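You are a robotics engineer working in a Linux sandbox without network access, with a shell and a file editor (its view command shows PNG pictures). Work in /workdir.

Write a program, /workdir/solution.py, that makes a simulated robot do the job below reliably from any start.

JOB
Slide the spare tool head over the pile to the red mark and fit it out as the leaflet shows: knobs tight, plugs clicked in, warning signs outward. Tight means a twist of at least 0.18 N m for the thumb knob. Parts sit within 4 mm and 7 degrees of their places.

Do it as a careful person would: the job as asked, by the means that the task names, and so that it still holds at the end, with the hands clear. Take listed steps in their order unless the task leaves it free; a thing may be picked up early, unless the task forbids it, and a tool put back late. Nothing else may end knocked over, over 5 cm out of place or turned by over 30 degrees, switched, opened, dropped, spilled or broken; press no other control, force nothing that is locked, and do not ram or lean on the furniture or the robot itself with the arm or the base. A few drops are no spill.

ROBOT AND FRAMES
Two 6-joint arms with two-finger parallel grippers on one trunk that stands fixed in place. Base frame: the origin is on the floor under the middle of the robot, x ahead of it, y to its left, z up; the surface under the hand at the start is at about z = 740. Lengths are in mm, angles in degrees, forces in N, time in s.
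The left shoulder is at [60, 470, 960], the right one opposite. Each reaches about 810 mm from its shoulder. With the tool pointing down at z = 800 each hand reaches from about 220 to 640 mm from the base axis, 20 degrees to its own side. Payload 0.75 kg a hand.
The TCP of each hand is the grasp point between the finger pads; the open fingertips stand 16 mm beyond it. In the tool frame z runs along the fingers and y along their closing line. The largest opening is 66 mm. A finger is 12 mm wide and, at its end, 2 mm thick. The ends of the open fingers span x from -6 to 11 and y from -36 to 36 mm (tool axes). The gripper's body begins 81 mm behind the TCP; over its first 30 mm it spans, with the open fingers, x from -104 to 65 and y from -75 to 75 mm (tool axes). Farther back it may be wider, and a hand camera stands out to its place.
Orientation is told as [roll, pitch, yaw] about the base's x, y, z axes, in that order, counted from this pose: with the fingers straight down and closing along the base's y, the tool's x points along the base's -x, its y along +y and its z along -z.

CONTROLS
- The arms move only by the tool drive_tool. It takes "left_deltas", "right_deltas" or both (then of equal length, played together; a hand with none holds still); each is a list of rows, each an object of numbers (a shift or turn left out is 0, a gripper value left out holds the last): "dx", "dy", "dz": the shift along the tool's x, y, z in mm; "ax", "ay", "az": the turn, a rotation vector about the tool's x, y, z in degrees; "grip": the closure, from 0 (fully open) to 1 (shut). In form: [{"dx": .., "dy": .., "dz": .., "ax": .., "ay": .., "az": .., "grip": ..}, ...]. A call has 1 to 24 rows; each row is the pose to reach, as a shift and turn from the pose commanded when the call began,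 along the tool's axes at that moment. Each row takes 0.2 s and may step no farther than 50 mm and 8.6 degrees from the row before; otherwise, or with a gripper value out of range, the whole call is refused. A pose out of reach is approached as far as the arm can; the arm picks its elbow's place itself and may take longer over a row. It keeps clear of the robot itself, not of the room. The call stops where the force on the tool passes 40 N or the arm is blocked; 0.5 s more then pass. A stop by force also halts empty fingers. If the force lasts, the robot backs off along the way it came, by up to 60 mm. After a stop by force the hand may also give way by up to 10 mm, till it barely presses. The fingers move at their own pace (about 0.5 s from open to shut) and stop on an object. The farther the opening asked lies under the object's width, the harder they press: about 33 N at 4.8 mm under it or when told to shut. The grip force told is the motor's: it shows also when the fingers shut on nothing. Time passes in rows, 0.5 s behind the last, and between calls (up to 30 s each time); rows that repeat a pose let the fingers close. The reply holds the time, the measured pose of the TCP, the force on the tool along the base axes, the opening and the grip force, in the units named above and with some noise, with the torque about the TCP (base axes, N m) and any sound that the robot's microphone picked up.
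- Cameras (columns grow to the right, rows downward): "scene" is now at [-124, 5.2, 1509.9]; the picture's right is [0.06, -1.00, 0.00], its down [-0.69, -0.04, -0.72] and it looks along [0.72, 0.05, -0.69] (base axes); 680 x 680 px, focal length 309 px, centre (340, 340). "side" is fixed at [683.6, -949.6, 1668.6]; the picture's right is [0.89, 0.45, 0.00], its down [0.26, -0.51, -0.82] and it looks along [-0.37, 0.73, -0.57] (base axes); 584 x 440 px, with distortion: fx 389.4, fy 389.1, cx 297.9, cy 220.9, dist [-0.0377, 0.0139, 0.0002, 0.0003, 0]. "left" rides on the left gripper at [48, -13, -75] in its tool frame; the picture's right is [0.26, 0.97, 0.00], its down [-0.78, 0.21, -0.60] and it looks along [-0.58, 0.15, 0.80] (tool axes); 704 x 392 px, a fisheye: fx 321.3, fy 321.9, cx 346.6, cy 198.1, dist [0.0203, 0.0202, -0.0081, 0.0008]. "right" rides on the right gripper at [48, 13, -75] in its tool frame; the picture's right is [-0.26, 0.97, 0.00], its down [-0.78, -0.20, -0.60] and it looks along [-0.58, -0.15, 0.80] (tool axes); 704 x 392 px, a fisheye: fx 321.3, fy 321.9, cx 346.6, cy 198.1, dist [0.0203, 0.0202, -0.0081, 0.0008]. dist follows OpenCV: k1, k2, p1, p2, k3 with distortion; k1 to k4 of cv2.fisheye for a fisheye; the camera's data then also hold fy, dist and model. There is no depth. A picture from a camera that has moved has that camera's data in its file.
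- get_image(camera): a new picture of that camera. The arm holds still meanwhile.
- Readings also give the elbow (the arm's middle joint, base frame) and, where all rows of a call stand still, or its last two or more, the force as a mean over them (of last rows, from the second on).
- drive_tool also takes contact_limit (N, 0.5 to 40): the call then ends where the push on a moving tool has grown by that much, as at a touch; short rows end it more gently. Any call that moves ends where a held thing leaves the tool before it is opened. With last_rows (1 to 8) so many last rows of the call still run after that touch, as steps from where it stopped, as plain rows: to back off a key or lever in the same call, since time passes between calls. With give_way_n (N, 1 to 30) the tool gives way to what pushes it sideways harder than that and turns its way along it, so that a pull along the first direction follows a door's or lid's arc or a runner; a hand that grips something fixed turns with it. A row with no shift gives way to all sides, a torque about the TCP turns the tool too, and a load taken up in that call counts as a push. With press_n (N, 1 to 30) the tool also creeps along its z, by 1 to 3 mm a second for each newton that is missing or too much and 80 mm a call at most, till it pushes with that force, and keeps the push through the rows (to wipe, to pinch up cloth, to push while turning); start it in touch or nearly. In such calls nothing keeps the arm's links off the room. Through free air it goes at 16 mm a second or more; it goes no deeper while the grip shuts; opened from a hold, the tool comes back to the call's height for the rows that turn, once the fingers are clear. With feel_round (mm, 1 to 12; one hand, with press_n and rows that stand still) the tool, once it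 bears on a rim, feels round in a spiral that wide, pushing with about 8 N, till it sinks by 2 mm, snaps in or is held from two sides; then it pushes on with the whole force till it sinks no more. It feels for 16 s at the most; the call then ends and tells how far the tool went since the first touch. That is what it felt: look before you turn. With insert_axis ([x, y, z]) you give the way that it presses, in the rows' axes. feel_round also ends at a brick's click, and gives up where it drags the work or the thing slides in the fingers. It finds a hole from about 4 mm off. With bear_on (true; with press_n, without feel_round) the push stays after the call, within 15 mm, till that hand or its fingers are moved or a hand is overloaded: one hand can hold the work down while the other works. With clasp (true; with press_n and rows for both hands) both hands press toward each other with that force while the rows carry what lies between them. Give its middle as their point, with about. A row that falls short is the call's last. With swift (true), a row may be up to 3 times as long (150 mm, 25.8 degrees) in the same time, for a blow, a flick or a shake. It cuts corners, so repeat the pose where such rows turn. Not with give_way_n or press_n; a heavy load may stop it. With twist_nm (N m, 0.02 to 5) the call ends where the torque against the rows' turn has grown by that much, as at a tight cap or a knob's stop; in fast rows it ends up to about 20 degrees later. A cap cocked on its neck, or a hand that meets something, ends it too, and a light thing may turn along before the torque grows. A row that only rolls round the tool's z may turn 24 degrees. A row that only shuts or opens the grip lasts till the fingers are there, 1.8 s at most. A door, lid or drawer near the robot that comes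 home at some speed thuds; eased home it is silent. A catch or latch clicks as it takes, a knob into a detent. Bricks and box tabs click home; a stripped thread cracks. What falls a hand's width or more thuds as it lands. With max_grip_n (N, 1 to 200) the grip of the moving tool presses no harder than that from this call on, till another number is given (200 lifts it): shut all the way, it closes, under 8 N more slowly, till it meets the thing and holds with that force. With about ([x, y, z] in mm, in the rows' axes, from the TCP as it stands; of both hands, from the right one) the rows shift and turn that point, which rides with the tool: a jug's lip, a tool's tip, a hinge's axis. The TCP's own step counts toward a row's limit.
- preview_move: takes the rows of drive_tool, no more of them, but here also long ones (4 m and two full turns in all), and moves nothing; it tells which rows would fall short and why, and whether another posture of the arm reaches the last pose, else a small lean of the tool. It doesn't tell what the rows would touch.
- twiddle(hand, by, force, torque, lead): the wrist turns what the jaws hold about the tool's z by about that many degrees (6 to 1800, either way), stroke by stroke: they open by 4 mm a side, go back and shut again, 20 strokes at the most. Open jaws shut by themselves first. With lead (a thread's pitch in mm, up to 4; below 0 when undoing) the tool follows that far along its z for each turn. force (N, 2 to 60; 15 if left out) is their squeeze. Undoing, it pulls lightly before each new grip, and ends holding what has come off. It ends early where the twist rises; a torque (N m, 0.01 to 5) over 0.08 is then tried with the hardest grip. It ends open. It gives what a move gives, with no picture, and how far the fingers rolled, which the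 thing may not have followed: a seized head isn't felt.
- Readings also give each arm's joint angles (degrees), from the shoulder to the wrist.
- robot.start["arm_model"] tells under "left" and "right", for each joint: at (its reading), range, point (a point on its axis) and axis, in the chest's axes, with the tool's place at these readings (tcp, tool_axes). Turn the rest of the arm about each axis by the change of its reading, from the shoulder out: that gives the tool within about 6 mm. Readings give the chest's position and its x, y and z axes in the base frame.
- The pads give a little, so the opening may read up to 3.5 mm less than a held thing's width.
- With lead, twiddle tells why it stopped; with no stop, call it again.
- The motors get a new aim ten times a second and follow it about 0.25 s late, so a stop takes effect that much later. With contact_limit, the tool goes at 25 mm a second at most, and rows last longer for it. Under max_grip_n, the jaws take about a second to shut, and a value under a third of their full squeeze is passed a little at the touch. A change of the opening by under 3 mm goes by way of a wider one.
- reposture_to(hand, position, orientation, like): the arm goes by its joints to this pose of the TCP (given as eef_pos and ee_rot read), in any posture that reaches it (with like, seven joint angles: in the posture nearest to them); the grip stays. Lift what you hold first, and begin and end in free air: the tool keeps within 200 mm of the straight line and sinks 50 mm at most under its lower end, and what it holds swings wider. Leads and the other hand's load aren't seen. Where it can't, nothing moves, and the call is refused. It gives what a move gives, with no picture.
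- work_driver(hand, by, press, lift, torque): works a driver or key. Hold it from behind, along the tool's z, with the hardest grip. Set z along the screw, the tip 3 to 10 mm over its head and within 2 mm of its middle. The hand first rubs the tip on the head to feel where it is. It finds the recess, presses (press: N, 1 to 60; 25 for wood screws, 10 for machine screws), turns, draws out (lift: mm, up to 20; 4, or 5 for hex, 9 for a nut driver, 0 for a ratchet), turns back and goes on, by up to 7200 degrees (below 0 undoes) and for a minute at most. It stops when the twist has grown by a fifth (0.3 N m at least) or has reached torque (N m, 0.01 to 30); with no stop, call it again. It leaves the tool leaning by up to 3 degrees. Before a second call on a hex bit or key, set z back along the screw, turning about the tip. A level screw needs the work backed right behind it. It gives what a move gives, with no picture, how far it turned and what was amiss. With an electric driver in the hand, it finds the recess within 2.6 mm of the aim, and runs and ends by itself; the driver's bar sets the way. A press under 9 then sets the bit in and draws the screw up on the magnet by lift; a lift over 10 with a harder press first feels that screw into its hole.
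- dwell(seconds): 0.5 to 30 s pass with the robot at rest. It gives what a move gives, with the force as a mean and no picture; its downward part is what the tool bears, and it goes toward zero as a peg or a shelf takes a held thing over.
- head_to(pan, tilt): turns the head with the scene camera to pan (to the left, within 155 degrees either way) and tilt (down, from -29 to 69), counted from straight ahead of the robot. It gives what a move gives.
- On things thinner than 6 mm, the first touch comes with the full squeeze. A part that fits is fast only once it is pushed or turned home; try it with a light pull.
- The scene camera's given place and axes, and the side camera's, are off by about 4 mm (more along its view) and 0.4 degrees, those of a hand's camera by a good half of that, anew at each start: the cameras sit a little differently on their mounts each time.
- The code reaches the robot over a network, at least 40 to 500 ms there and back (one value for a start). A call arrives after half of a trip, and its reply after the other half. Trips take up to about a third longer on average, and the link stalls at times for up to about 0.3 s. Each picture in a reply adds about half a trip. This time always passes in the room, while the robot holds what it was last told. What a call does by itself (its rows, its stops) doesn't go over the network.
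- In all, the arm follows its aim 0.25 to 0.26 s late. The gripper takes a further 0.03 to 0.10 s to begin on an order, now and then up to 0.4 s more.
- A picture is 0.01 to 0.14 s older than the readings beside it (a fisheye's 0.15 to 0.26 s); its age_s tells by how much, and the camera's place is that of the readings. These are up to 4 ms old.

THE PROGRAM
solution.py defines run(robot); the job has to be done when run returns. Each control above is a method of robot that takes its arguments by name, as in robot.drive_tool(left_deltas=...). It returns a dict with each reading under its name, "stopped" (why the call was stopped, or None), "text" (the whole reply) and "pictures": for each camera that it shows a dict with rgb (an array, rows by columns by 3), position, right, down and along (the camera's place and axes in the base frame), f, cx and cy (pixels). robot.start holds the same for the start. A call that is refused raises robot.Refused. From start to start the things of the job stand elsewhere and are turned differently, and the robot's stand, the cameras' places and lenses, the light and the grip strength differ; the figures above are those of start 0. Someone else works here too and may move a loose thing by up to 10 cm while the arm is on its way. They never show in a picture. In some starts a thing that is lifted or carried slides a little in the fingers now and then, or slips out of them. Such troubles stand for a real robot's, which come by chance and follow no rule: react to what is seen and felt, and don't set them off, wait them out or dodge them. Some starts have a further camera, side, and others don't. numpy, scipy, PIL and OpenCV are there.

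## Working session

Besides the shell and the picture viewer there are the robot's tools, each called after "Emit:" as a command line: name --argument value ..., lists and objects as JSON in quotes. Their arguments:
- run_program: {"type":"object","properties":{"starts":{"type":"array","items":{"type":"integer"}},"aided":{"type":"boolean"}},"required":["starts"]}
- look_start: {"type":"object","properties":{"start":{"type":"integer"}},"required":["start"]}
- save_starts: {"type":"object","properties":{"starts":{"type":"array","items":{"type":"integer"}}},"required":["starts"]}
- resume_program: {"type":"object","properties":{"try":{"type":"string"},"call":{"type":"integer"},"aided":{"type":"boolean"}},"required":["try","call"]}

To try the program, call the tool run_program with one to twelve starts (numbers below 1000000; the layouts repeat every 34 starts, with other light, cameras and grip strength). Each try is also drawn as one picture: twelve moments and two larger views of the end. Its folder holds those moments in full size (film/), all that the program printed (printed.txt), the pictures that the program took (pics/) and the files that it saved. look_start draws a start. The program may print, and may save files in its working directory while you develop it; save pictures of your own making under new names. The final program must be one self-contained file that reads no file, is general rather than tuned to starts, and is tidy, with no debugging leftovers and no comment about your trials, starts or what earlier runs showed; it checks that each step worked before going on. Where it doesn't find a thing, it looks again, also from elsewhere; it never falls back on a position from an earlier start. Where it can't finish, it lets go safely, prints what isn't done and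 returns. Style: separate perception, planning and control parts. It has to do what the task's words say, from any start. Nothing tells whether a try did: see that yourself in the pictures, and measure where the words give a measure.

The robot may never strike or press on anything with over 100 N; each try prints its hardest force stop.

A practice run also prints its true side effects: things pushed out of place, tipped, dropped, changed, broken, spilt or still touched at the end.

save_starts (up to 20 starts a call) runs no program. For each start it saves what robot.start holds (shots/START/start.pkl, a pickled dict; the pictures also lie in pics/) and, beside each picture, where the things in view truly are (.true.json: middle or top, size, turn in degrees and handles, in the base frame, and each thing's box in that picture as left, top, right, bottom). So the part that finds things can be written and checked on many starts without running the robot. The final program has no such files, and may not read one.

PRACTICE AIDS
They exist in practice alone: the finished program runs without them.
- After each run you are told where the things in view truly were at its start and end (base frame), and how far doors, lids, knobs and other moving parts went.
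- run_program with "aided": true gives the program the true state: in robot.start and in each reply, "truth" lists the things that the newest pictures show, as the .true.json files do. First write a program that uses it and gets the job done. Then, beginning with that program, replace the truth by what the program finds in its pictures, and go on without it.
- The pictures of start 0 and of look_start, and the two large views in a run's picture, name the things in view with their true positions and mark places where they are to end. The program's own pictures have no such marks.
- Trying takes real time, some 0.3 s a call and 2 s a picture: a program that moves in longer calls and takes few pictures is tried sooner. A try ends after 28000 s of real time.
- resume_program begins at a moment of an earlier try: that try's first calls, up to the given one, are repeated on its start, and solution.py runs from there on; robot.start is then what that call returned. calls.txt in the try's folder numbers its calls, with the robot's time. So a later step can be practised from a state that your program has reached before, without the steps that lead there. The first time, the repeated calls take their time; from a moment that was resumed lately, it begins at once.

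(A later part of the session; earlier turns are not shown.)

```bash
cd /workdir && for s in 0 4; do echo "--- $s"; grep -v "tip to\|settle" runs/044_start$s/log.txt | cut -c1-190 | grep -v "held\|pre \|offered\|squeeze\|\] sweep" | head -100; done
```

```text
--- 0
located left 6.2 [-498.6 -106.5 -740.1]
cal left [0.75, 0.7, 0.7, 0.68, 0.72, 0.72] [0.0 0.0 0.2 -0.1 -1.0 3.3]
cal right [0.69, 0.74, 0.66, 0.7, 0.72, 0.71] [0.0 0.1 -0.3 -2.9 0.0 -2.0]
== searched 26 26 101.0 rg[5 -310 0] rg[5 -400 0] sg[75 -355 0] bn[-150 50 0] bn[158 104 0] vv[-137 -38 0] fs[-61 208 0] fs[-33 474 0] ls[128 289 0] ls[269 196 0] tk[-168 -238 0] tk[182 -320
== slide left 20/-30 t 115.6
   HEAD moved -39.5 to -39.5
hard ['ss']
== sg F right 1 g 146 35/-90 45/-31 cost 23.0 t 134.7
   grip right 3.4 11.5 [16.0, 0.3, 0.5]
== sweep 0 right 1 t 184.0
   TRUTH sheet separator [ 141. -164.   32.] 0
   TRUTH sheet separator [ 133. -191.   32.] 0
   TRUTH sheet separator [ 125. -229.   32.] 0
== sg F left 1 g 172 55/-2 0/-45 cost 12.0 t 223.3
   grip left 47.0 30.8 [-5.5, 5.0, 0.8]
   TRUTH sucker guard [-190.  132.   -0.] 90
== searched 3 46 293.4 rg[5 -310 0] rg[5 -400 0] sg[-162 144 3]L bn[-150 50 0] bn[158 104 0] vv[-137 -38 0] fs[-61 208 0] fs[-33 474 0] ls[128 289 0] ls[269 196 0] tk[-168 -238 0] tk[182 -32
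== ss 0 right 1 g 218 28/-25 20/90 cost 7.1 t 293.4
   grip right 26.2 31.1 [-16.2, -9.0, 1.8]
   TRUTH sheet separator [-140. -190.   11.] 91
   TRUTH thumb knob [-179. -237.   13.] 0
   HEAD moved 13.0 to -26.5
   [53] seated ss [0.3 0.7 -2.8 0.6 0.1 -0.2] z 31.9 0.18 71 cam 0.68
   [54] seated ss [-4.0 0.3 -0.1 0.3 3.4 0.2] z 34.6 0.07 304 cam 0.76
   [55] seated ss [-2.2 -0.1 2.2 -0.2 2.0 -0.0] z 36.9 0.11 307 cam 0.76
   [56] seated ss [-1.7 0.3 -0.3 0.4 1.5 -0.2] z 34.4 0.06 300 cam 0.77
   [57] seated ss [-2.6 0.3 1.5 0.2 2.3 -0.1] z 36.2 0.1 308 cam 0.76
>>> Trying again: the sheet separator is not in its seat.
== searched 3 60 355.5 rg[5 -310 0] rg[5 -400 0] sg[-162 144 3]L bn[-150 50 0] bn[158 104 0] vv[-137 -38 0] fs[-61 208 0] fs[-33 474 0] ls[128 289 0] ls[269 196 0] tk[-168 -238 0] tk[182 -32
== slide left 20/-40 t 355.5
   HEAD moved -13.1 to -39.6
== ss 0 right 3 g 330 12/-145 1/-45 cost 16.5 t 379.4
>>> Trying again: the sheet separator was missed by the fingers.
   TRUTH sheet separator [-136. -232.   12.] 91
   TRUTH thumb knob [-183. -240.   13.] 0
== searched 3 65 426.2 rg[5 -310 0] rg[5 -400 0] sg[-162 144 3]L bn[-150 50 0] bn[158 104 0] vv[-137 -38 0] fs[-61 208 0] fs[-33 474 0] ls[128 289 0] ls[269 196 0] tk[-168 -238 0] tk[182 -32
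== ss 0 right 2 g 241 50/91 40/-0 cost 15.0 t 426.2
>>> Trying again: the sheet separator was missed by the fingers.
   TRUTH sheet separator [-136. -238.   12.] 91
   TRUTH thumb knob [-208. -265.   14.] 90
== searched 3 70 482.0 rg[5 -310 0] rg[5 -400 0] sg[-162 144 3]L bn[-150 50 0] bn[158 104 0] vv[-137 -38 0] fs[-61 208 0] fs[-33 474 0] ls[128 289 0] ls[269 196 0] tk[-168 -238 0] tk[182 -32
== ss 0 right 2 g 295 38/132 50/130 cost 8.0 t 482.0
   TRUTH sheet separator [-149. -235.   12.] 91
>>> Trying again: the sheet separator is not where it was.
== searched 3 75 529.7 rg[5 -310 0] rg[5 -400 0] sg[-162 144 3]L bn[-150 50 0] bn[158 104 0] vv[-137 -38 0] fs[-61 208 0] fs[-33 474 0] ls[128 289 0] ls[269 196 0] tk[-168 -238 0] tk[182 -32
== ss 0 right 2 g 243 22/-46 60/-50 cost 7.0 t 529.7
   TRUTH sheet separator [-150. -218.   14.] 117
>>> Trying again: the sheet separator is not where it was.
== searched 3 80 580.8 rg[5 -310 0] rg[5 -400 0] sg[-162 144 3]L bn[-150 50 0] bn[158 104 0] vv[-137 -38 0] fs[-61 208 0] fs[-33 474 0] ls[128 289 0] ls[269 196 0] tk[-168 -238 0] tk[182 -32
== ss 0 right 3 g 165 3/140 3/45 cost 16.0 t 580.8
>>> Trying again: the sheet separator was missed by the fingers.
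   TRUTH sheet separator [-154. -193.   14.] 117
== searched 3 85 626.0 rg[5 -310 0] rg[5 -400 0] sg[-162 144 3]L bn[-150 50 0] bn[158 104 0] vv[-137 -38 0] fs[-61 208 0] fs[-33 474 0] ls[128 289 0] ls[269 196 0] tk[-168 -238 0] tk[182 -32
== ss 0 right 3 g 165 3/172 3/45 cost 12.6 t 626.0
   grip right 23.1 30.7 [-3.3, -4.2, -1.3]
== ss 0 right 2 g 161 36/45 80/140 cost 9.5 t 671.9
   TRUTH sheet separator [-181. -352.   14.] 117
   grip right 23.3 30.7 [-6.7, -5.9, 2.6]
== ss 0 right 1 g 8 20/-40 20/-0 cost 2.9 t 701.1
   TRUTH sheet separator [-170. -341.   33.] 0
   grip right 23.5 31.9 [-4.1, -5.9, 0.8]
>>> Trying again: the sheet separator has slid too far in the fingers.
== ss 0 left 1 g 8 20/0 20/-0 cost 3.1 t 799.3
   TRUTH sheet separator [-151. -113.   32.] 0
   grip left 23.5 31.8 [3.9, -10.3, 6.3]
>>> Trying again: the sheet separator did not go in.
   ! left 1020.0 ['stopped in row 7 (left hand): the force on the tool passed its limit at 40 N (the readings are from after the stop); the commanded pose is now the measured one']
>>> Trying again: the sheet separator slipped out of the left hand.
   TRUTH sheet separator [-213. -194.   12.] 91
== searched 3 169 1036.1 rg[5 -310 0] rg[5 -400 0] sg[-162 144 3]L bn[-150 50 0] bn[158 104 0] vv[-137 -38 0] fs[-61 208 0] fs[-33 474 0] ls[128 289 0] ls[269 196 0] tk[-168 -238 0] tk[182 -
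== ss 0 right 2 g 210 31/-173 60/130 cost 9.4 t 1036.1
>>> Trying again: the sheet separator was missed by the fingers.
== searched 3 174 1095.2 rg[5 -310 0] rg[5 -400 0] sg[-162 144 3]L bn[-150 50 0] bn[158 104 0] vv[-137 -38 0] fs[-61 208 0] fs[-33 474 0] ls[128 289 0] ls[269 196 0] tk[-168 -238 0] tk[182 -
== ss 0 right 3 g 332 19/-172 19/-45 cost 12.6 t 1095.2
   grip right 26.7 32.0 [-6.5, -6.8, 1.5]
== ss 0 right 2 g 242 41/-36 50/-0 cost 7.1 t 1147.4
   grip right 26.9 32.1 [-5.1, -1.8, -1.9]
== ss 0 right 1 g 8 20/90 20/-0 cost 2.4 t 1185.5
   TRUTH sheet separator [-160. -131.   32.] 0
   HEAD moved 2.6 to -37.0
   grip right 23.5 32.4 [4.3, 5.4, 2.0]
   TRUTH sheet separator [ -85. -118.   67.] 2
   [194] seated ss [0.9 -0.4 1.0 -0.2 -1.8 6.0] z 35.7 0.69 230 cam 0.77
== square 0 right 1 20/-0 t 1228.1
   press 0.0 [6.7, 19.2, -3.0] [-80.8 -120.6 106.2]
   [195] seated ss [-0.3 -0.9 0.3 -0.1 0.6 0.1] z 35.0 0.65 261 cam 0.78
== slide left 20/-40 t 1245.1
   HEAD moved -2.9 to -39.9
== sg 0 right 1 g 52 38/-13 40/90 cost 16.5 t 1262.1
== sg 0 left 1 g 172 1/-45 57/9 cost 16.5 t 1262.1
>>> Trying again: the sucker guard was missed by the fingers.
   TRUTH sucker guard [-206.  116.   -0.] 90
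== searched 3 200 1297.7 rg[5 -310 0] rg[5 -400 0] bn[-150 50 0] bn[158 104 0] vv[-137 -38 0] fs[-61 208 0] fs[-33 474 0] ls[128 289 0] ls[269 196 0] tk[-168 -238 0] tk[182 -320 0] sg[-177 1
== sg 0 right 1 g 52 38/-13 40/90 cost 16.7 t 1297.7
== sg 0 left 1 g 172 0/-47 57/9 cost 16.7 t 1297.7
   grip left 47.0 30.9 [-6.2, 11.2, 11.3]
>>> Trying again: the sucker guard slipped out of the left hand.
== searched 3 205 1334.3 rg[5 -310 0] rg[5 -400 0] bn[-150 50 0] bn[158 104 0] vv[-137 -38 0] fs[-61 208 0] fs[-33 474 0] ls[128 289 0] ls[269 196 0] tk[-168 -238 0] tk[182 -320 0] sg[-175 1
== sg 0 right 1 g 52 38/-13 40/90 cost 16.7 t 1334.3
== sg 0 left 1 g 172 0/-47 57/9 cost 16.7 t 1334.3
--- 4
located left 5.7 [-536.7 21.4 -740.2]
cal left [0.7, 0.62, 0.66, 0.63, 0.68, 0.7] [0.0 0.0 0.3 -0.1 -2.0 -1.5]
cal right [0.74, 0.77, 0.75, 0.7, 0.73, 0.73] [-0.0 0.2 0.3 1.1 -1.2 5.1]
== searched 32 32 139.8 rg[5 -400 0] rg[5 -310 0] sg[75 -356 0] bn[-164 152 0] bn[-139 191 0] vv[-90 209 0] fs[131 178 0] ls[-215 199 0] ls[-174 356 0] tk[-161 -276 0] tk[-26 -548 0] ss[-121
== slide right 40/40 t 139.8
   HEAD moved -40.2 to -40.2
hard ['fs']
== fs F left 1 g 12 60/-70 60/-90 cost 9.9 t 157.4
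   grip left 21.6 31.1 [13.1, -3.7, -1.0]
== sg F left 1 g 142 37/50 55/12 cost 37.5 t 223.6
== sg F right 1 g 23 30/90 40/76 cost 37.5 t 223.6
   TRUTH forwarding sucker [-179. -135.   40.] 0
   grip right 2.9 32.9 [2.8, -0.5, 0.2]
   grip left 2.9 32.9 [-5.4, 4.1, 1.3]
== sweep 0 left 1 t 288.4
   TRUTH forwarding sucker [122. 108.  20.] 84
   TRUTH forwarding sucker [120. 117.  24.] 104
   TRUTH forwarding sucker [118. 147.  24.] 104
   TRUTH forwarding sucker [117. 186.  23.] 99
   TRUTH forwarding sucker [116. 179.  20.] 84
== sg F right 1 g 178 59/8 0/45 cost 12.1 t 337.5
   grip right 46.9 30.6 [-9.0, -8.3, -0.1]
   TRUTH sucker guard [-175.  -54.    6.] 90
== searched 3 64 400.5 rg[5 -400 0] rg[5 -310 0] sg[-158 -69 2]L bn[-164 152 0] bn[-139 191 0] vv[-90 209 0] ls[-215 199 0] ls[-174 356 0] tk[-161 -276 0] tk[-26 -548 0] ss[-121 -456 0] ss[-
== fs 1 left 1 g 1 39/-78 50/100 cost 9.7 t 400.5
   grip left 21.5 32.3 [0.3, -1.7, 0.4]
   TRUTH forwarding sucker [-9. 31. 93.] 0
   [77] seated fs [0.2 0.1 -3.8 0.3 -1.1 0.0] z 49.4 0.62 91 cam 0.69
   [78] seated fs [-0.1 0.2 -0.7 -1.1 -0.3 -0.0] z 52.5 0.57 114 cam 0.72
== sg 0 left 1 g 137 50/-9 50/-90 cost 18.0 t 469.4
== sg 0 right 1 g 178 1/45 40/-51 cost 18.0 t 469.4
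>>> Trying again: the sucker guard was missed by the fingers.
== searched 3 83 506.2 rg[5 -400 0] rg[5 -310 0] bn[-164 152 0] bn[-139 191 0] vv[-90 209 0] ls[-215 199 0] ls[-174 356 0] tk[-161 -276 0] tk[-26 -548 0] ss[-121 -456 0] ss[-84 -220 0] sg[-1
== sg 0 left 1 g 138 51/-1 60/-90 cost 21.9 t 506.2
== sg 0 right 1 g 179 0/45 32/-57 cost 21.9 t 506.2
   grip right 46.9 33.2 [-3.1, -6.4, 12.9]
   grip left 2.9 33.0 [1.2, -3.2, 1.9]
>>> Trying again: the sucker guard did not go in.
== sg 0 right 1 g 169 40/107 0/45 cost 11.5 t 774.0
   grip right 46.9 30.5 [4.2, 4.1, 3.3]
== sg 0 left 1 g 109 59/-24 50/-90 cost 18.8 t 811.9
== sg 0 right 1 g 169 1/45 33/113 cost 18.8 t 811.9
>>> Trying again: the sucker guard was missed by the fingers.
   TRUTH sucker guard [-185.  -42.    6.] 90
== searched 3 164 841.6 rg[5 -400 0] rg[5 -310 0] bn[-164 152 0] bn[-139 191 0] vv[-90 209 0] ls[-215 199 0] ls[-174 356 0] tk[-161 -276 0] tk[-26 -548 0] ss[-121 -456 0] ss[-84 -220 0] sg[-
== sg 0 left 1 g 137 59/-24 50/-90 cost 21.2 t 841.6
== sg 0 right 1 g 170 2/43 41/120 cost 21.2 t 841.6
>>> Trying again: the sucker guard was missed by the fingers.
   TRUTH sucker guard [-199.  -25.    6.] 90
== searched 3 169 871.5 rg[5 -400 0] rg[5 -310 0] bn[-164 152 0] bn[-139 191 0] vv[-90 209 0] ls[-215 199 0] ls[-174 356 0] tk[-161 -276 0] tk[-26 -548 0] ss[-121 -456 0] ss[-84 -220 0] sg[-
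== sg 0 left 1 g 137 59/-24 50/-90 cost 25.9 t 871.5
== sg 0 right 1 g 173 2/40 41/120 cost 25.9 t 871.5
   grip right 47.0 30.3 [2.4, 1.3, 13.6]
   grip left 2.9 32.8 [-3.8, 0.9, 0.1]
   TRUTH sucker guard [-37. -45. 128.] 0
   [180] seated sg [-0.3 -0.1 -1.5 0.8 0.5 -0.1] z 98.5 0.7 159 cam 0.75
>>> Not done: 2 x sheet separator not fitted; 2 x thumb knob not fitted; 2 x lifting sucker not fitted; 1 x vacuum valve not fitted; 2 x blower nozzle not fitted; 2 x rear guide not fitted.
real time 882 robot 932.4 MB 377 cpu 137
```

```bash
cd /workdir && cat src/24_parts.py src/52_sweeping.py
```

```text
class Kind:
    """A sort of part. Its frame has the origin at its foot and z along its upright axis."""

    def __init__(self, name, body, seats, entry, grasps, folds, tint=None, bulk=(0, 0, 0), sides=((1, 0, 0),),
                 short=0.0, relay=3.0, tip=0.0, lead_in=0.0, slant=0.0, clicks=False, slots=()):
        self.name, self.body, self.skin = name, body, body.skin(5.0)
        self.tint, self.bulk = tint, vec(*bulk)         # its colour, and the point where most of that is
        self.rests = [np.eye(4)] + [self._lying(vec(*side)) for side in sides]
        self.seats = [pose(seat) for seat in seats]     # its places on the head
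        self.entry = entry          # height over its place at which it is just clear
        self.tip = tip * UP         # the point that meets the hole or the stud
        self.lead_in = vec(-lead_in, 0, 0)      # where it comes down before its place, and is looked at
        self.slant = nudged(np.eye(4), vec(0, 0, 0, 0, slant, 0), self.tip)     # as it is held on its way in
        self.short = short          # height over its place at which it may be let go
        self.clicks = clicks
        self.slots = [pose(slot) for slot in slots]     # where the rack holds it
        self.relay = relay          # the cost of standing it on the table on its way
        self.topples = relay == np.inf      # it is passed from hand to hand instead, or laid flat
        self.grasps, self.sites, self.widths, self.costs = map(np.array, zip(*grasps))
        self.symmetries = np.array([pose(rotation=rot_z(360 * i / folds)) for i in range(folds)])
        self.round = folds > 2
        self.height = body.corners[:, 2].max()
        self.middle = body.middle

    def _lying(self, side):
        """Its pose on a table when it has fallen toward one side."""
        planes = ConvexHull(self.body.skin(2.0)).equations
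        facing = planes[planes[:, :3] @ side > 0.1]
        reach = -(facing[:, :3] @ self.skin.mean(0) + facing[:, 3]) / (facing[:, :3] @ side)
        *normal, offset = facing[reach.argmin()]
        return pose(-offset * UP, aligning(vec(*normal), -UP))


def pinches(site, width, azimuth=0, leans=range(-60, 141, 10), best=20, back=0.0, cost=0.0):
    """Grasps of a site on a part, as (tool pose, site, width, cost). back draws the hand back along its fingers."""
    grasps = []
    for lean in leans:
        axes = leaning(azimuth, lean)
        price = cost + back / 4 + abs(lean - best) / 40 + max(0, lean - 45) / 15 + (lean < 0)
        grasps.append((pose(site - axes @ (PINCH + back * UP), axes), site, width, price))
    return grasps


def top_pinches(height, top, width, cost=0.0, **options):
    """Grasps of a part's top end: a deep one, and for want of room some with the fingertips alone."""
    return [grasp for z, back, more in ((height, 0, 0), (height, 5, 0), (top - 4, 3.5, 1), (top - 3, 5.5, 2))
            for grasp in pinches(z * UP, width, back=back, cost=cost + more, **options)]


def end_pinches(length):
    """Grasps from end to end of a part that lies, good only for laying it down elsewhere."""
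    site = length / 2 * UP
    return [(pose(site - axes @ (PINCH + back * UP), axes), site, length, 8 + back / 4)
            for axes in (turn((90, 0, 0)), turn((-90, 0, 0))) for back in (0, 4)]


# Colours against the table's, as log ratios (lightness, red, yellow): the mean and the spread.
BLACK, DARK = vec((-1.1, 0, -0.13), (0.3, 0.12, 0.2)), vec((-0.7, -0.07, -0.27), (0.3, 0.12, 0.15))
BRASS, YELLOW = vec((-0.55, 0.17, 0.52), (0.25, 0.09, 0.2)), vec((-0.1, 0.04, 0.9), (0.3, 0.1, 0.35))
BLUE, PALE = vec((-0.45, -0.32, -0.72), (0.35, 0.17, 0.27)), vec((-0.2, -0.05, -0.22), (0.3, 0.08, 0.1))


def pair(x, y, z):
    return [(x, -y, z), (x, y, z)]


def make_sucker(name, cup, shank, flange, grip, colours, tint, place):
    shell, band, rubber = colours
    body = Body(2.0).lathe([
        (cup, 0, rubber), (cup, 0.9, rubber), (4, 5.7, "brass"), (4, 12.5, shell),
        (shank - 4.25, 12.5, shell), (shank, 17.6, shell), (shank, 46.8, shell), (flange, 46.8, shell),
        (flange, 49.9, shell), (flange - 0.75, 50.6, shell), (grip, 50.6, shell), (grip, 63.9, band),
        (grip, 69, shell), (grip, 71.6, shell), (grip - 1, 72.9, shell), (4.1, 73.4, "brass")])
    return Kind(name, body, pair(*place, PLATE_TOP - 46.8), 46.8, top_pinches(63, 72.5, 2 * grip), 36,
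                tint, (0, 0, 44))


def make_plug(name, stem, radius, spot, colour, tint, places):
    top = stem + 22.4
    body = Body(1.5).lathe([
        (2.6, 0, "bronze"), (3.9, 2.3, "bronze"), (3.9, stem, colour), (radius, stem, colour),
        (radius, top - 1.75, colour), (radius - 1.1, top, colour), (spot, top + 0.35, "dark")])
    grasps = top_pinches(stem + 14, top - 1, 2 * radius) + end_pinches(top)
    return Kind(name, body, [vec(*place) - stem * UP for place in places], stem, grasps, 36,
                tint, (0, 0, stem + 10), relay=8, clicks=True)


KNOB_GRIP, KNOB_PITCH, THREAD = vec(0, 0, 22), 1.0, 6.4     # THREAD: its way from first bite to seat


def make_knob():
    body = Body(1.5).lathe([(10, 0, "dark"), (10, 4.2, "dark"), (7.5, 4.2, "dark"), (7.5, 15.2, "dark"),
                            (15, 15.2, "dark"), (15, 25.7, "dark"), (13, 28.3, "lid")])
    grasps = top_pinches(KNOB_GRIP[2], 26.5, 30, best=10) + end_pinches(28.3)
    grasps += pinches(18 * UP, 30, leans=range(120, 181, 10), back=4)
    return Kind("thumb knob", body, pair(-58.1, 86, PLATE_TOP + 3.2), STUD_TOP - PLATE_TOP - 3.2, grasps, 36,
                DARK, (0, 0, 19), [(1, 0, 0), (0, 0, 1)], short=THREAD)


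def make_separator():
    body = Body(2.5)
    for xs, zs in (((-16.2, 10.9), (65.1, 68.6)), ((-16.2, -13.1), (7.1, 65.1)), ((-44.7, -13.1), (5, 7.1))):
        body.box(xs, (-11.85, 11.85), zs, edges=False)
    body.strip([(10.9, 65.1), (10.9, 68.6), (-16.2, 68.6), (-16.2, 7.1), (-44.7, 7.1), (-44.7, 5),
                (-13.1, 5), (-13.1, 65.1)], 11.85).circle(0, 0, 68.6, 3.9)
    body.box((-44.3, -9.6), (-13, 13), (0, 5)).lathe([(9.4, 8.6, "dark"), (9.4, 15.8, "dark")], -34, 0)
    body.lines([(-16.3, y, z) for y, z in ((3.1, 22.2), (3.1, 54.8), (-3.1, 54.8), (-3.1, 22.2))], True)
    grasps = pinches(vec(-15, 0, 68), 24, best=25) + pinches(vec(-12, 0, 70), 24, 180, best=0, cost=1)
    for x, azimuth in itertools.product((-14, -4, 5), (0, 180)):
        grasps += pinches(vec(x, 0, 66.5), 24, azimuth, back=4.5, cost=1.5 + (x + 14) / 20)
    for (y, back), azimuth in itertools.product(((0, 0), (0, 4.5), (-7, 4.5), (7, 4.5)), (90, -90)):
        grasps += pinches(vec(-2.6, y, 67), 27, azimuth, back=back, cost=1.5 + abs(y) / 7)
    return Kind("sheet separator", body, pair(-58.1, 86, PLATE_TOP - 65.3), STUD_TOP - PLATE_TOP,
                grasps, 1, YELLOW, (-10, 0, 60), [(1, 0, 0), (-1, 0, 0), (0, 1, 0), (0, -1, 0)],
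                short=9.5, tip=65.3, lead_in=14, slant=2.5)


def make_guide():
    body = Body(2.5).box((-8.6, 8.6), (-12.6, 12.6), (52.1, 73.1))
    body.box((-3.75, 3.75), (-9.6, 9.6), (0, 52.1))
    grasps = top_pinches(66, 72, 25.5, cost=3.5) + top_pinches(66, 72, 17.5, azimuth=90)
    return Kind("rear guide", body, pair(-16, 123, PLATE_TOP - 52.1), 52.1, grasps, 2,
                DARK, (0, 0, 61), [(1, 0, 0), (0, 1, 0)], short=4, relay=8, lead_in=24,
                slots=[(5, -310, 0), (5, -400, 0)])


# Points on the guard's front: on its two warning signs, and on the bare plate about them.
SIGNS = vec(*[(-2.1, side * y, z) for side in (1, -1) for y in range(9, 30, 5) for z in (18, 23, 29, 35, 40)])
MARGIN = vec(*[(-2.1, y, z) for y in (-38.5, 0, 38.5) for z in (18, 23, 29, 35, 40)],
             *[(-2.1, y, z) for y in range(-30, 31, 10) for z in (5, 11)])


def make_guard():
    body = Body(3.0).box((-2, 2), (-44.8, 44.8), (0, 47.7))
    for side in (1, -1):
        body.lines([(-2.1, side * y, z) for y, z in ((6, 15.8), (32, 15.8), (32, 43.7), (6, 43.7))], True)
    grasps = [grasp for azimuth in (90, -90) for y in (0, -20, 20, -35, 35) for grasp in
              pinches(vec(0, y, 43), 4, azimuth, range(-60, 71, 10), cost=abs(y) / 20)]
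    for end, z in itertools.product((1, -1), (25, 38)):     # by its ends, for sweeping
        grasps += pinches(vec(0, 42 * end, z), 4, 90 * end, leans=(-35, -45), cost=4)
    for face, azimuth, y, lean in itertools.product((90, -90), (90, -90), (0, -15, 15), (0, 12, 24)):
        site, axes = vec(0, y, 23.85), rot_y(face) @ leaning(azimuth, lean)      # by its edges, when it lies flat
        grasps.append((pose(site - axes @ (PINCH[0], 0, FINGERTIP - 1.2 + lean / 11), axes), site, 47.7,
                       1 + abs(y) / 20 + lean / 8))
    return Kind("sucker guard", body, [(-36, 0, PLATE_TOP)], 13.9, grasps, 1, DARK, (0, 0, 30),
                relay=np.inf, slots=[(75, -355, 0)])


SEPARATOR, KNOB, GUIDE, GUARD = make_separator(), make_knob(), make_guide(), make_guard()
GUARD_FLIPS = np.array([nudged(np.eye(4), 180 * twist, GUARD.middle) for twist in np.eye(7, 6, -1)[[0, 6, 4, 5]]])
FORWARDER = make_sucker("forwarding sucker", 12, 12.5, 17, 11.7, ("pale", "green", "green"), PALE, (-8, 74))
LIFTER = make_sucker("lifting sucker", 9, 9.45, 14, 8.65, ("dark", "dark", "dark"), BLACK, (-10, 24))
VALVE = make_plug("vacuum valve", 19.4, 12.1, 7.4, "blue", BLUE, [(46, -30, CARRIAGE_TOP)])
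NOZZLE = make_plug("blower nozzle", 23.7, 8.05, 4.9, "brass", BRASS, pair(-58, 22, PLATE_TOP))

# Things that the hand works on and does not carry: the head's handle, and the front of a fitted separator.
GRIP = Kind("red handle", Body(3).lathe([(12, -15, "red"), (12, 12, "red")]), [], 0,
            pinches(0 * UP, 24, leans=range(-20, 71, 10)), 36)
WEB = Kind("web", SEPARATOR.body, [], 0, pinches(vec(-32, 0, 63), 0, leans=range(20, 61, 10), best=30), 1)
WEB_FLUSH = -15.0           # the x of a separator's front when its web lies against the head's plate

# The leaflet's steps after the slide, in its order.
STEPS = [[SEPARATOR], [KNOB], [LIFTER, FORWARDER], [VALVE, NOZZLE], [GUARD, GUIDE]]
KINDS = sum(STEPS, [])


# =============================================================================
# Planning: sweeping a part out from behind the frame, where no finger gets at it
# =============================================================================


def along_lane(points, side):
    """How far out the points are toward one side's end of the lane."""
    return (points[..., 1] + TRAVEL / 2) * outward(side)


def in_lane(part):
    """Whether a part is behind the frame or the racks."""
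    return LANE_XS[0] < part.middle[0] < LANE_XS[1] + 10 and abs(along_lane(part.middle, "left")) < LANE_END + 160


def sweep_end(part, side):
    """How far out a sweep is to bring a part."""
    return max(LANE_END + (15 if part.kind is SEPARATOR else 45), along_lane(part.middle, side) + 50)


def ahead_in_lane(bench, part, side):
    """The other parts that a sweep to this side would meet."""
    return [other for other in bench.parts if other is not part and in_lane(other)
            and along_lane(part.middle, side) - 60 < along_lane(other.middle, side) < sweep_end(part, side) + 60]


class Relief:
    """The height of the table and of some things on it, with a margin about them."""

    CELL, CORNER, SHAPE = 2.0, vec(-150, -560), (240, 550)

    def __init__(self, things, margin):
        cells = np.indices(self.SHAPE).reshape(2, -1).T * self.CELL + self.CORNER
        eye, heights = 1e6 * UP, np.full(len(cells), margin)
        rays = np.c_[cells, 0 * heights] - eye
        for body, where in things:
            entries = body.entries(apply(inverse(where), eye), rays @ where[:3, :3], margin)
            heights = np.maximum(heights, eye[2] * (1 - entries.min(0)))
        self.heights = cv2.dilate(heights.reshape(self.SHAPE), np.ones((1, 7)))

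    def lifts(self, points):
        """How far each set of points has to rise to be clear."""
        cells = np.rint((points[..., :2] - self.CORNER) / self.CELL).astype(int).clip(0, np.array(self.SHAPE) - 1)
        return (self.heights[cells[..., 0], cells[..., 1]] - points[..., 2]).max(-1)


class Sweep:
    """One arm's ways to draw the guard, hanging from its fingers, along the lane and past a part.

    It serves as a station for the guard, whose stance is where the hand comes to the lane's end.
    """

    STEP, OVER = 16.0, 85.0         # between the poses; the guard's height on its way in and out
    BEST_X = 132.0                  # where a part is most easily taken, once it is past the frame

    def __init__(self, planner, part, guard):
        bench, self.planner, self.side = planner.bench, planner, planner.side
        self.relief = Relief(bench.things(guard, part, *ahead_in_lane(bench, part, self.side)) + [bench.leaflet], 3.5)
        skin = apply(part.pose, part.kind.skin)
        self.marks = np.arange(along_lane(skin, self.side).min() - 8, sweep_end(part, self.side) - 8, self.STEP)
        self.x, self.height = part.middle[0], skin[:, 2].max()
        ahead, sense = heading(part.middle - planner.calibration.shoulder), outward(self.side)
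        self.tools = np.array([pose(rotation=leaning(ahead + sense * aside, lean) @ rot_z(sense * roll))
                               for aside in range(-30, 61, 10) for lean in range(20, 66, 5)
                               for roll in range(-50, 21, 10)])
        self.floor = np.where(np.abs(GUARD.sites[:, 1]) > 40, 0.0, np.inf)
        self._stances = {}

    def stance(self, grasp):
        if grasp not in self._stances:
            self._stances[grasp] = Stance()
            if self.floor[grasp] < np.inf:
                way_in, _, self.floor[grasp] = self.path(inverse(GUARD.grasps[grasp]))
                self._stances[grasp] = Stance(way_in[0], cost=self.floor[grasp])
        return self._stances[grasp]

    def path(self, hold):
        """The hand's poses with this hold, in over the part and out low behind it, and their cost."""
        sense, turned = outward(self.side), self.tools[:, :3, :3].swapaxes(1, 2)
        plate, faces = apply(hold, GUARD.body.points) @ turned, turned[:, 1] * sense
        edge = apply(hold, [(0, -45 * np.sign(inverse(hold)[1, 3]), z) for z in (0, GUARD.height)]) @ turned
        points = np.concatenate([plate, np.vstack([finger_skins(4), PALM_SKINS[self.side]]) @ turned], 1)
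        bottoms = plate[..., 2].min(1)
        fronts = np.where(plate[..., 2] < bottoms[:, None] + self.height - 10, plate[..., 1] * sense, -np.inf).max(1)
        slants = 4 * np.abs(faces[:, 2]) + np.ptp(edge[..., 2], axis=1) / 10

        def placed(mark, aside, chosen, coarseness):
            """The poses, low and raised, of some turns of the hand at a mark, and their costs."""
            lows = self.tools[chosen]
            lows[:, 0, 3] = x + aside - edge[chosen, :, 0].mean(1)
            lows[:, 1, 3] = (mark - fronts[chosen]) * sense - TRAVEL / 2
            lows[:, 2, 3] = self.relief.lifts(points[chosen, ::coarseness] + lows[:, None, :3, 3])
            highs = lows.copy()
            highs[:, 2, 3] = np.maximum(lows[:, 2, 3], self.OVER - bottoms[chosen])
            strains = self.planner.strain(lows) + self.planner.strain(highs)
            heights = lows[:, 2, 3] + edge[chosen, :, 2].mean(1)
            steering = 14 * np.abs(faces[chosen, 0] - np.clip((self.BEST_X - x) / 50, -0.45, 0))
            return lows, highs, heights / 3 + abs(aside) / 8 + slants[chosen] + steering + strains / 4

        steps, changes, x = [], np.zeros(len(turned)), self.x
        for mark in self.marks:
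            options = []
            for aside in (-6, 0, 6, 12, 18):
                chosen = np.argsort(placed(mark, aside, np.arange(len(turned)), 9)[2] + changes)[:30]
                options += zip(*placed(mark, aside, chosen, 1), changes[chosen])
            steps.append(min(options, key=lambda option: option[2] + option[3]))
            x += self.STEP * steps[-1][0][0, 1] * sense     # the part goes the way that the guard faces
            changes = 5 * Rotation.from_matrix(turned @ steps[-1][0][:3, :3]).magnitude()
        lows, highs, costs, _ = zip(*steps)
        return highs[::-1], [*lows, lows[-2], highs[-2]], max(costs) + len(steps) / 10


def plan_sweep(planners, part):
    """For a part in the lane: the guard, the transfers that bring it there, and the sweep. Or None."""
    guards = planners[0].bench.loose(GUARD)
    if guards and in_lane(part) and part is not guards[0]:
        sweeps = [Sweep(planner, part, guards[0]) for planner in planners]
        transfers, cost = Delivery(planners, guards[0]).upright(sweeps)
        if cost < np.inf:
            return guards[0], transfers, sweeps[SIDES.index(transfers[-1].side)]
    return None
```

```bash
cd /workdir && cat src/60_arm.py; grep -n "" runs/044_start4/log.txt | sed -n '/== sg 0 left 1 g 137 50/,+22p' | cut -c1-200 | head -40
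```

```text
# =============================================================================
# Control: one arm
# =============================================================================

class Arm:
    """Moves one arm in the fixture's frame, allowing for the sag and play of its joints.

    A joint rests while its aim lies within its play of a certain lead over it, and is
    dragged along beyond that. Within the play it creeps slowly toward the middle.
    """

    SAG = vec(0, 2.65, 0.8, 0, 1.5, 0)                  # degrees per metre of lever
    PLAY, PLAY_BY_LEVER = vec(0.15, 0.1, 0.52, 0.12, 0.28, 0.2), vec(0, 1.8, 0, 0, 0, 0)
    CREEP = vec(0.07, 0.02, 0.11, 0.04, 0.11, 0.07)     # share of the way to the middle, per second
    STIFFNESS = vec(100, 280, 500, 20, 55, 20)          # N m per radian

    def __init__(self, robot, side):
        self.robot, self.side = robot, side
        self.outward = outward(side)
        self.linkage = Linkage(vec(*robot.start["chest position"]) + robot.start["arm_model"][side]["point"][1])
        self._note(robot.start)
        camera = View(robot.start["pictures"][side]).read_pose
        mount = pose((47.6, -12.8 * self.outward, -75), self.read_tool[:3, :3].T @ camera[:3, :3])
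        self.camera_offset = camera[:3, 3] - apply(self.read_tool, mount[:3, 3])
        self.calibration = Calibration(self.linkage, mount)
        self.command = self.read_tool       # the pose that the robot was last told, in its base frame
        self.bias = np.zeros(6)             # what the last moves added to the joints' leads
        self.drift = np.eye(4)              # what the last picture added to the calibration
        self.adrift = True                  # whether the command is known only roughly, as after a stop
        self.closure = 0.0
        self.clicked = False                # whether a click was heard since this was last reset

    # -- readings ----------------------------------------------------------------

    def _note(self, reading):
        self.reading = reading
        self.joints, self.read_at = self.linkage.joints(self.read_tool), time.process_time()

    def read(self, name):
        return self.reading[f"{self.side}_{name}"]

    @property
    def read_tool(self):
        axes = Rotation.from_euler("xyz", self.read("ee_rot"), degrees=True).as_matrix() @ DOWNWARD
        return pose(self.read("eef_pos"), axes)

    @property
    def tool(self):
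        return self.drift @ self.calibration.tool(self.joints)

    @property
    def width(self):
        return self.read("width")

    @property
    def twist(self):
        """The torque that the hand gives about its own axis, in N m."""
        return -float(self.read("moment") @ self.read_tool[:3, 2])

    def picture(self):
        """A view from the hand's camera, posed by the calibration."""
        view = View(self.robot.get_image(camera=self.side)["pictures"][self.side], self.width)
        flange = shifted(view.read_pose, -self.camera_offset) @ inverse(self.calibration.read_mount)
        self.joints, self.read_at = self.linkage.joints(flange), time.process_time()
        view.pose = self.drift @ self.calibration.camera(self.joints)
        view.mount = self.calibration.seen_mount
        return view

    # -- the joints' sag and play ------------------------------------------------

    def _slack(self, joints, force=0 * UP):
        """How far each joint's aim leads it at rest under a force, and its play about that."""
        levers = self.linkage.jacobian(joints)[:3] * np.degrees(0.001)
        give = np.degrees(force @ levers / self.STIFFNESS)
        return self.SAG * levers[2] + give, self.PLAY - self.PLAY_BY_LEVER * levers[2]

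    def _aim(self, joints, sense=0.0, force=0 * UP):
        """The command under which the joints, moving in this sense, come to rest here."""
        lead, play = self._slack(joints, force)
        return self.linkage.tool(joints + lead + play * sense)

    def _learn_bias(self, before, commands):
        """A joint that the last row dragged along shows where the edge of its play is."""
        lead, play = self._slack(self.joints)
        middles = self.linkage.joints(np.array(commands)) - lead - self.bias
        for middle in middles:
            before = before.clip(middle - play, middle + play)
        miss, strain = before - self.joints, middles[-1] - self.joints
        if np.abs(miss).max() < 1.0:
            gain = 0.2 * miss * (np.abs(middles[-1] - before) > 0.99 * play)
            self.bias = (self.bias + gain.clip(strain - play, strain + play)).clip(-0.5, 0.5)

    def _joints_for(self, tools):
        return self.calibration.joints(inverse(self.drift) @ np.array(tools))

    # -- commands ----------------------------------------------------------------

    def drive(self, aims, **options):
        """Run through the commands, a row or more for each. False if the robot stopped short."""
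        poses, last, before = [], self.command, self.joints
        longest = 3 if options.get("swift") else 1
        for aim in aims:
            step = twist_between(last, aim)
            count = 1 + int(max(norm(step[:3]) / 49, norm(step[3:]) / 8.5) / longest)
            poses += [blend(last, aim, (i + 1) / count) for i in range(count)]
            last = aim
        while poses:
            count = 8 if longest > 1 and norm(twist_between(self.command, poses[:8][-1])[3:]) > 100 else 24
            steps = [inverse(self.command) @ p for p in poses[:count]]
            rows = [dict(zip(("dx", "dy", "dz", "ax", "ay", "az", "grip"),
                             map(float, np.r_[step[:3, 3], turn_vector(step), self.closure])))
                    for step in steps]
            self._note(self.robot.drive_tool(**{f"{self.side}_deltas": rows}, **options))
            self.clicked |= any(line.startswith("heard") and ("snap" in line or "click" in line)
                                for line in self.reading["text"].splitlines())
            if self.reading["stopped"] or "out of reach" in self.reading["text"]:
                self.command, self.adrift = self.read_tool, True
                return False
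            self.command, poses = poses[:count][-1], poses[count:]
        self._learn_bias(before, aims)
        return True

    def anchor(self, tool):
        """Go to a pose by the joints; from then on the command is known."""
        self.command, self.adrift = self._aim(self._joints_for(tool)), False
        angles = Rotation.from_matrix(self.command[:3, :3] @ DOWNWARD).as_euler("xyz", degrees=True)
        try:
            self._note(self.robot.reposture_to(hand=self.side, position=self.command[:3, 3].tolist(),
                                               orientation=angles.tolist(), like=self.read("joint angles")))
        except self.robot.Refused:
            self.command, self.adrift = self.read_tool, True

    def travel(self, tools, force=0 * UP, swift=False, pace=45.0):
        """Pass through the poses, joint by joint, bearing down with a force."""
        aims, last = [], self.joints
        for joints in self._joints_for(tools):
            change = joints - last
            sweep = self.linkage.jacobian(last + change / 2) @ change
            count = 1 + int(max(norm(sweep[:3]) / pace, norm(sweep[3:]) / (22 if swift else 8.3)))
            sense = (change / 0.1).clip(-1, 1)
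            aims += [self._aim(last + change * (i + 1) / count, sense, force) for i in range(count)]
            last = joints
        return self.drive(aims + aims[-1:], swift=swift)

    def line(self, goal, pace=12.0):
        """Go to a pose in a straight line."""
        start = self.tool
        count = 1 + int(norm(goal[:3, 3] - start[:3, 3]) / pace)
        return self.travel([blend(start, goal, (i + 1) / count) for i in range(count)])

    def glide(self, shift, point=PINCH, pace=8.0):
        """Shift a point of the tool in a straight line, and leave the commanded turn as it is.

        This is the arm's steadiest motion. The rows are found by trying them on the
        model of the joints.
        """
        command, joints, start = self.command, self.joints, apply(self.tool, point)
        lead, play = self._slack(joints)
        strain = self.linkage.joints(command) - lead - self.bias - joints
        joints = joints + strain.clip(-play, play) * self.CREEP * min(4.0, time.process_time() - self.read_at + 0.4)
        swing, heeded = self.linkage.jacobian(joints)[:3, 0], np.eye(3)
        if abs(shift @ unit(swing)) < 0.35:     # the waist is left in the middle of its play
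            command, heeded = shifted(command, -strain[0] * swing), heeded - np.outer(unit(swing), unit(swing))
        aims, count = [], 1 + int(norm(shift) / pace)
        for i in range(count):
            for _ in range(60):
                middle = self.linkage.joints(command) - lead - self.bias
                rest = (joints + (middle - joints) * self.CREEP / count).clip(middle - play, middle + play)
                reached = apply(self.drift @ self.calibration.tool(rest), point)
                miss = heeded @ (start + shift * (i + 1) / count - reached)
                if norm(miss) < 0.08 or self.linkage.stretch(command) > self.linkage.FULL_STRETCH:
                    break
                command = shifted(command, 0.45 * miss @ self.calibration.stand[:3, :3])
            aims.append(command)
            joints = rest
        if not self.drive(aims):
            raise Trouble(f"the {self.side} hand was stopped")

    def settle(self, goal, point, slack, tries=3):
        """Glide till a point of the tool is within slack (along x, y and z) of the goal."""
        for _ in range(tries):
            miss = goal - apply(self.tool, point)
            if norm(miss / slack) <= 1:
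                return
            self.glide(miss, point)

    def press(self, force, rows=3):
        """Bear on what the tool touches with about this force; 0 takes all strain off the joints."""
        sense = np.sign(force @ self.linkage.jacobian(self.joints)[:3])
        aim = self._aim(self.joints, sense, force)
        return self.drive([blend(self.command, aim, min(1.0, (i + 1) / 2)) for i in range(rows)])

    def set_opening(self, width, squeeze=None):
        """Open or shut the fingers where the hand stands."""
        closure, self.closure = self.closure, float(np.clip(1 - width / OPENING, 0, 1))
        if squeeze:
            self.drive([self.command] * 2, max_grip_n=squeeze)
        elif closure != self.closure:
            self.drive([self.command] * 2)
94:== sg 0 left 1 g 137 50/-9 50/-90 cost 18.0 t 469.4
95:== sg 0 right 1 g 178 1/45 40/-51 cost 18.0 t 469.4
96:   [79] pre [0.1 0.1 -0.5 -0.1 -0.1 -0.2] 0.97 129 cam (0.73, 180)
97:   [80] pre [-0.5 0.3 -0.1 0.8 0.3 0.0] 0.95 128 cam (0.69, 88)
98:   squeeze 5 0.0
99:>>> Trying again: the sucker guard was missed by the fingers.
100:== searched 3 83 506.2 rg[5 -400 0] rg[5 -310 0] bn[-164 152 0] bn[-139 191 0] vv[-90 209 0] ls[-215 199 0] ls[-174 356 0] tk[-161 -276 0] tk[-26 -548 0] ss[-121 -456 0] ss[-84 -220 0] sg[-157 -69
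101:== sg 0 left 1 g 138 51/-1 60/-90 cost 21.9 t 506.2
102:== sg 0 right 1 g 179 0/45 32/-57 cost 21.9 t 506.2
103:   [84] pre [-0.9 -0.1 1.2 -0.4 0.5 -0.5] 0.97 126 cam (0.7, 180)
104:   [85] pre [-0.8 0.0 -0.3 0.9 0.4 -0.2] 0.93 132 cam (0.74, 88)
105:   squeeze 5 62.5
106:   grip right 46.9 33.2 [-3.1, -6.4, 12.9]
107:   [86] held [0.0 0.2 -0.0 -1.2 0.1 -0.1] 0.92 120 cam 0.63 w 46.9
108:   [87] held [-0.1 0.0 -0.0 0.5 0.4 0.1] 0.94 119 cam 0.75 w 46.9
109:   [88] offered [-1.5 -3.7 -2.3 -0.7 -0.0 0.0] 0.6 115
110:   [89] offered [1.1 0.4 0.5 -0.2 -1.0 1.0] 0.58 119
111:   [90] offered [0.5 0.6 1.0 -0.2 -0.6 0.6] 0.6 116
112:   squeeze 5 3.5
113:   grip left 2.9 33.0 [1.2, -3.2, 1.9]
114:   [91] held [1.3 -0.1 0.4 -1.0 0.4 0.2] 0.63 92 cam 0.65 w 2.9
115:   [92] held [0.2 0.0 0.3 0.1 -0.6 0.1] 0.71 95 cam 0.69 w 2.8
116:   settle [0.0 0.0 16.9] [1.4 1.2 -0.3]
```

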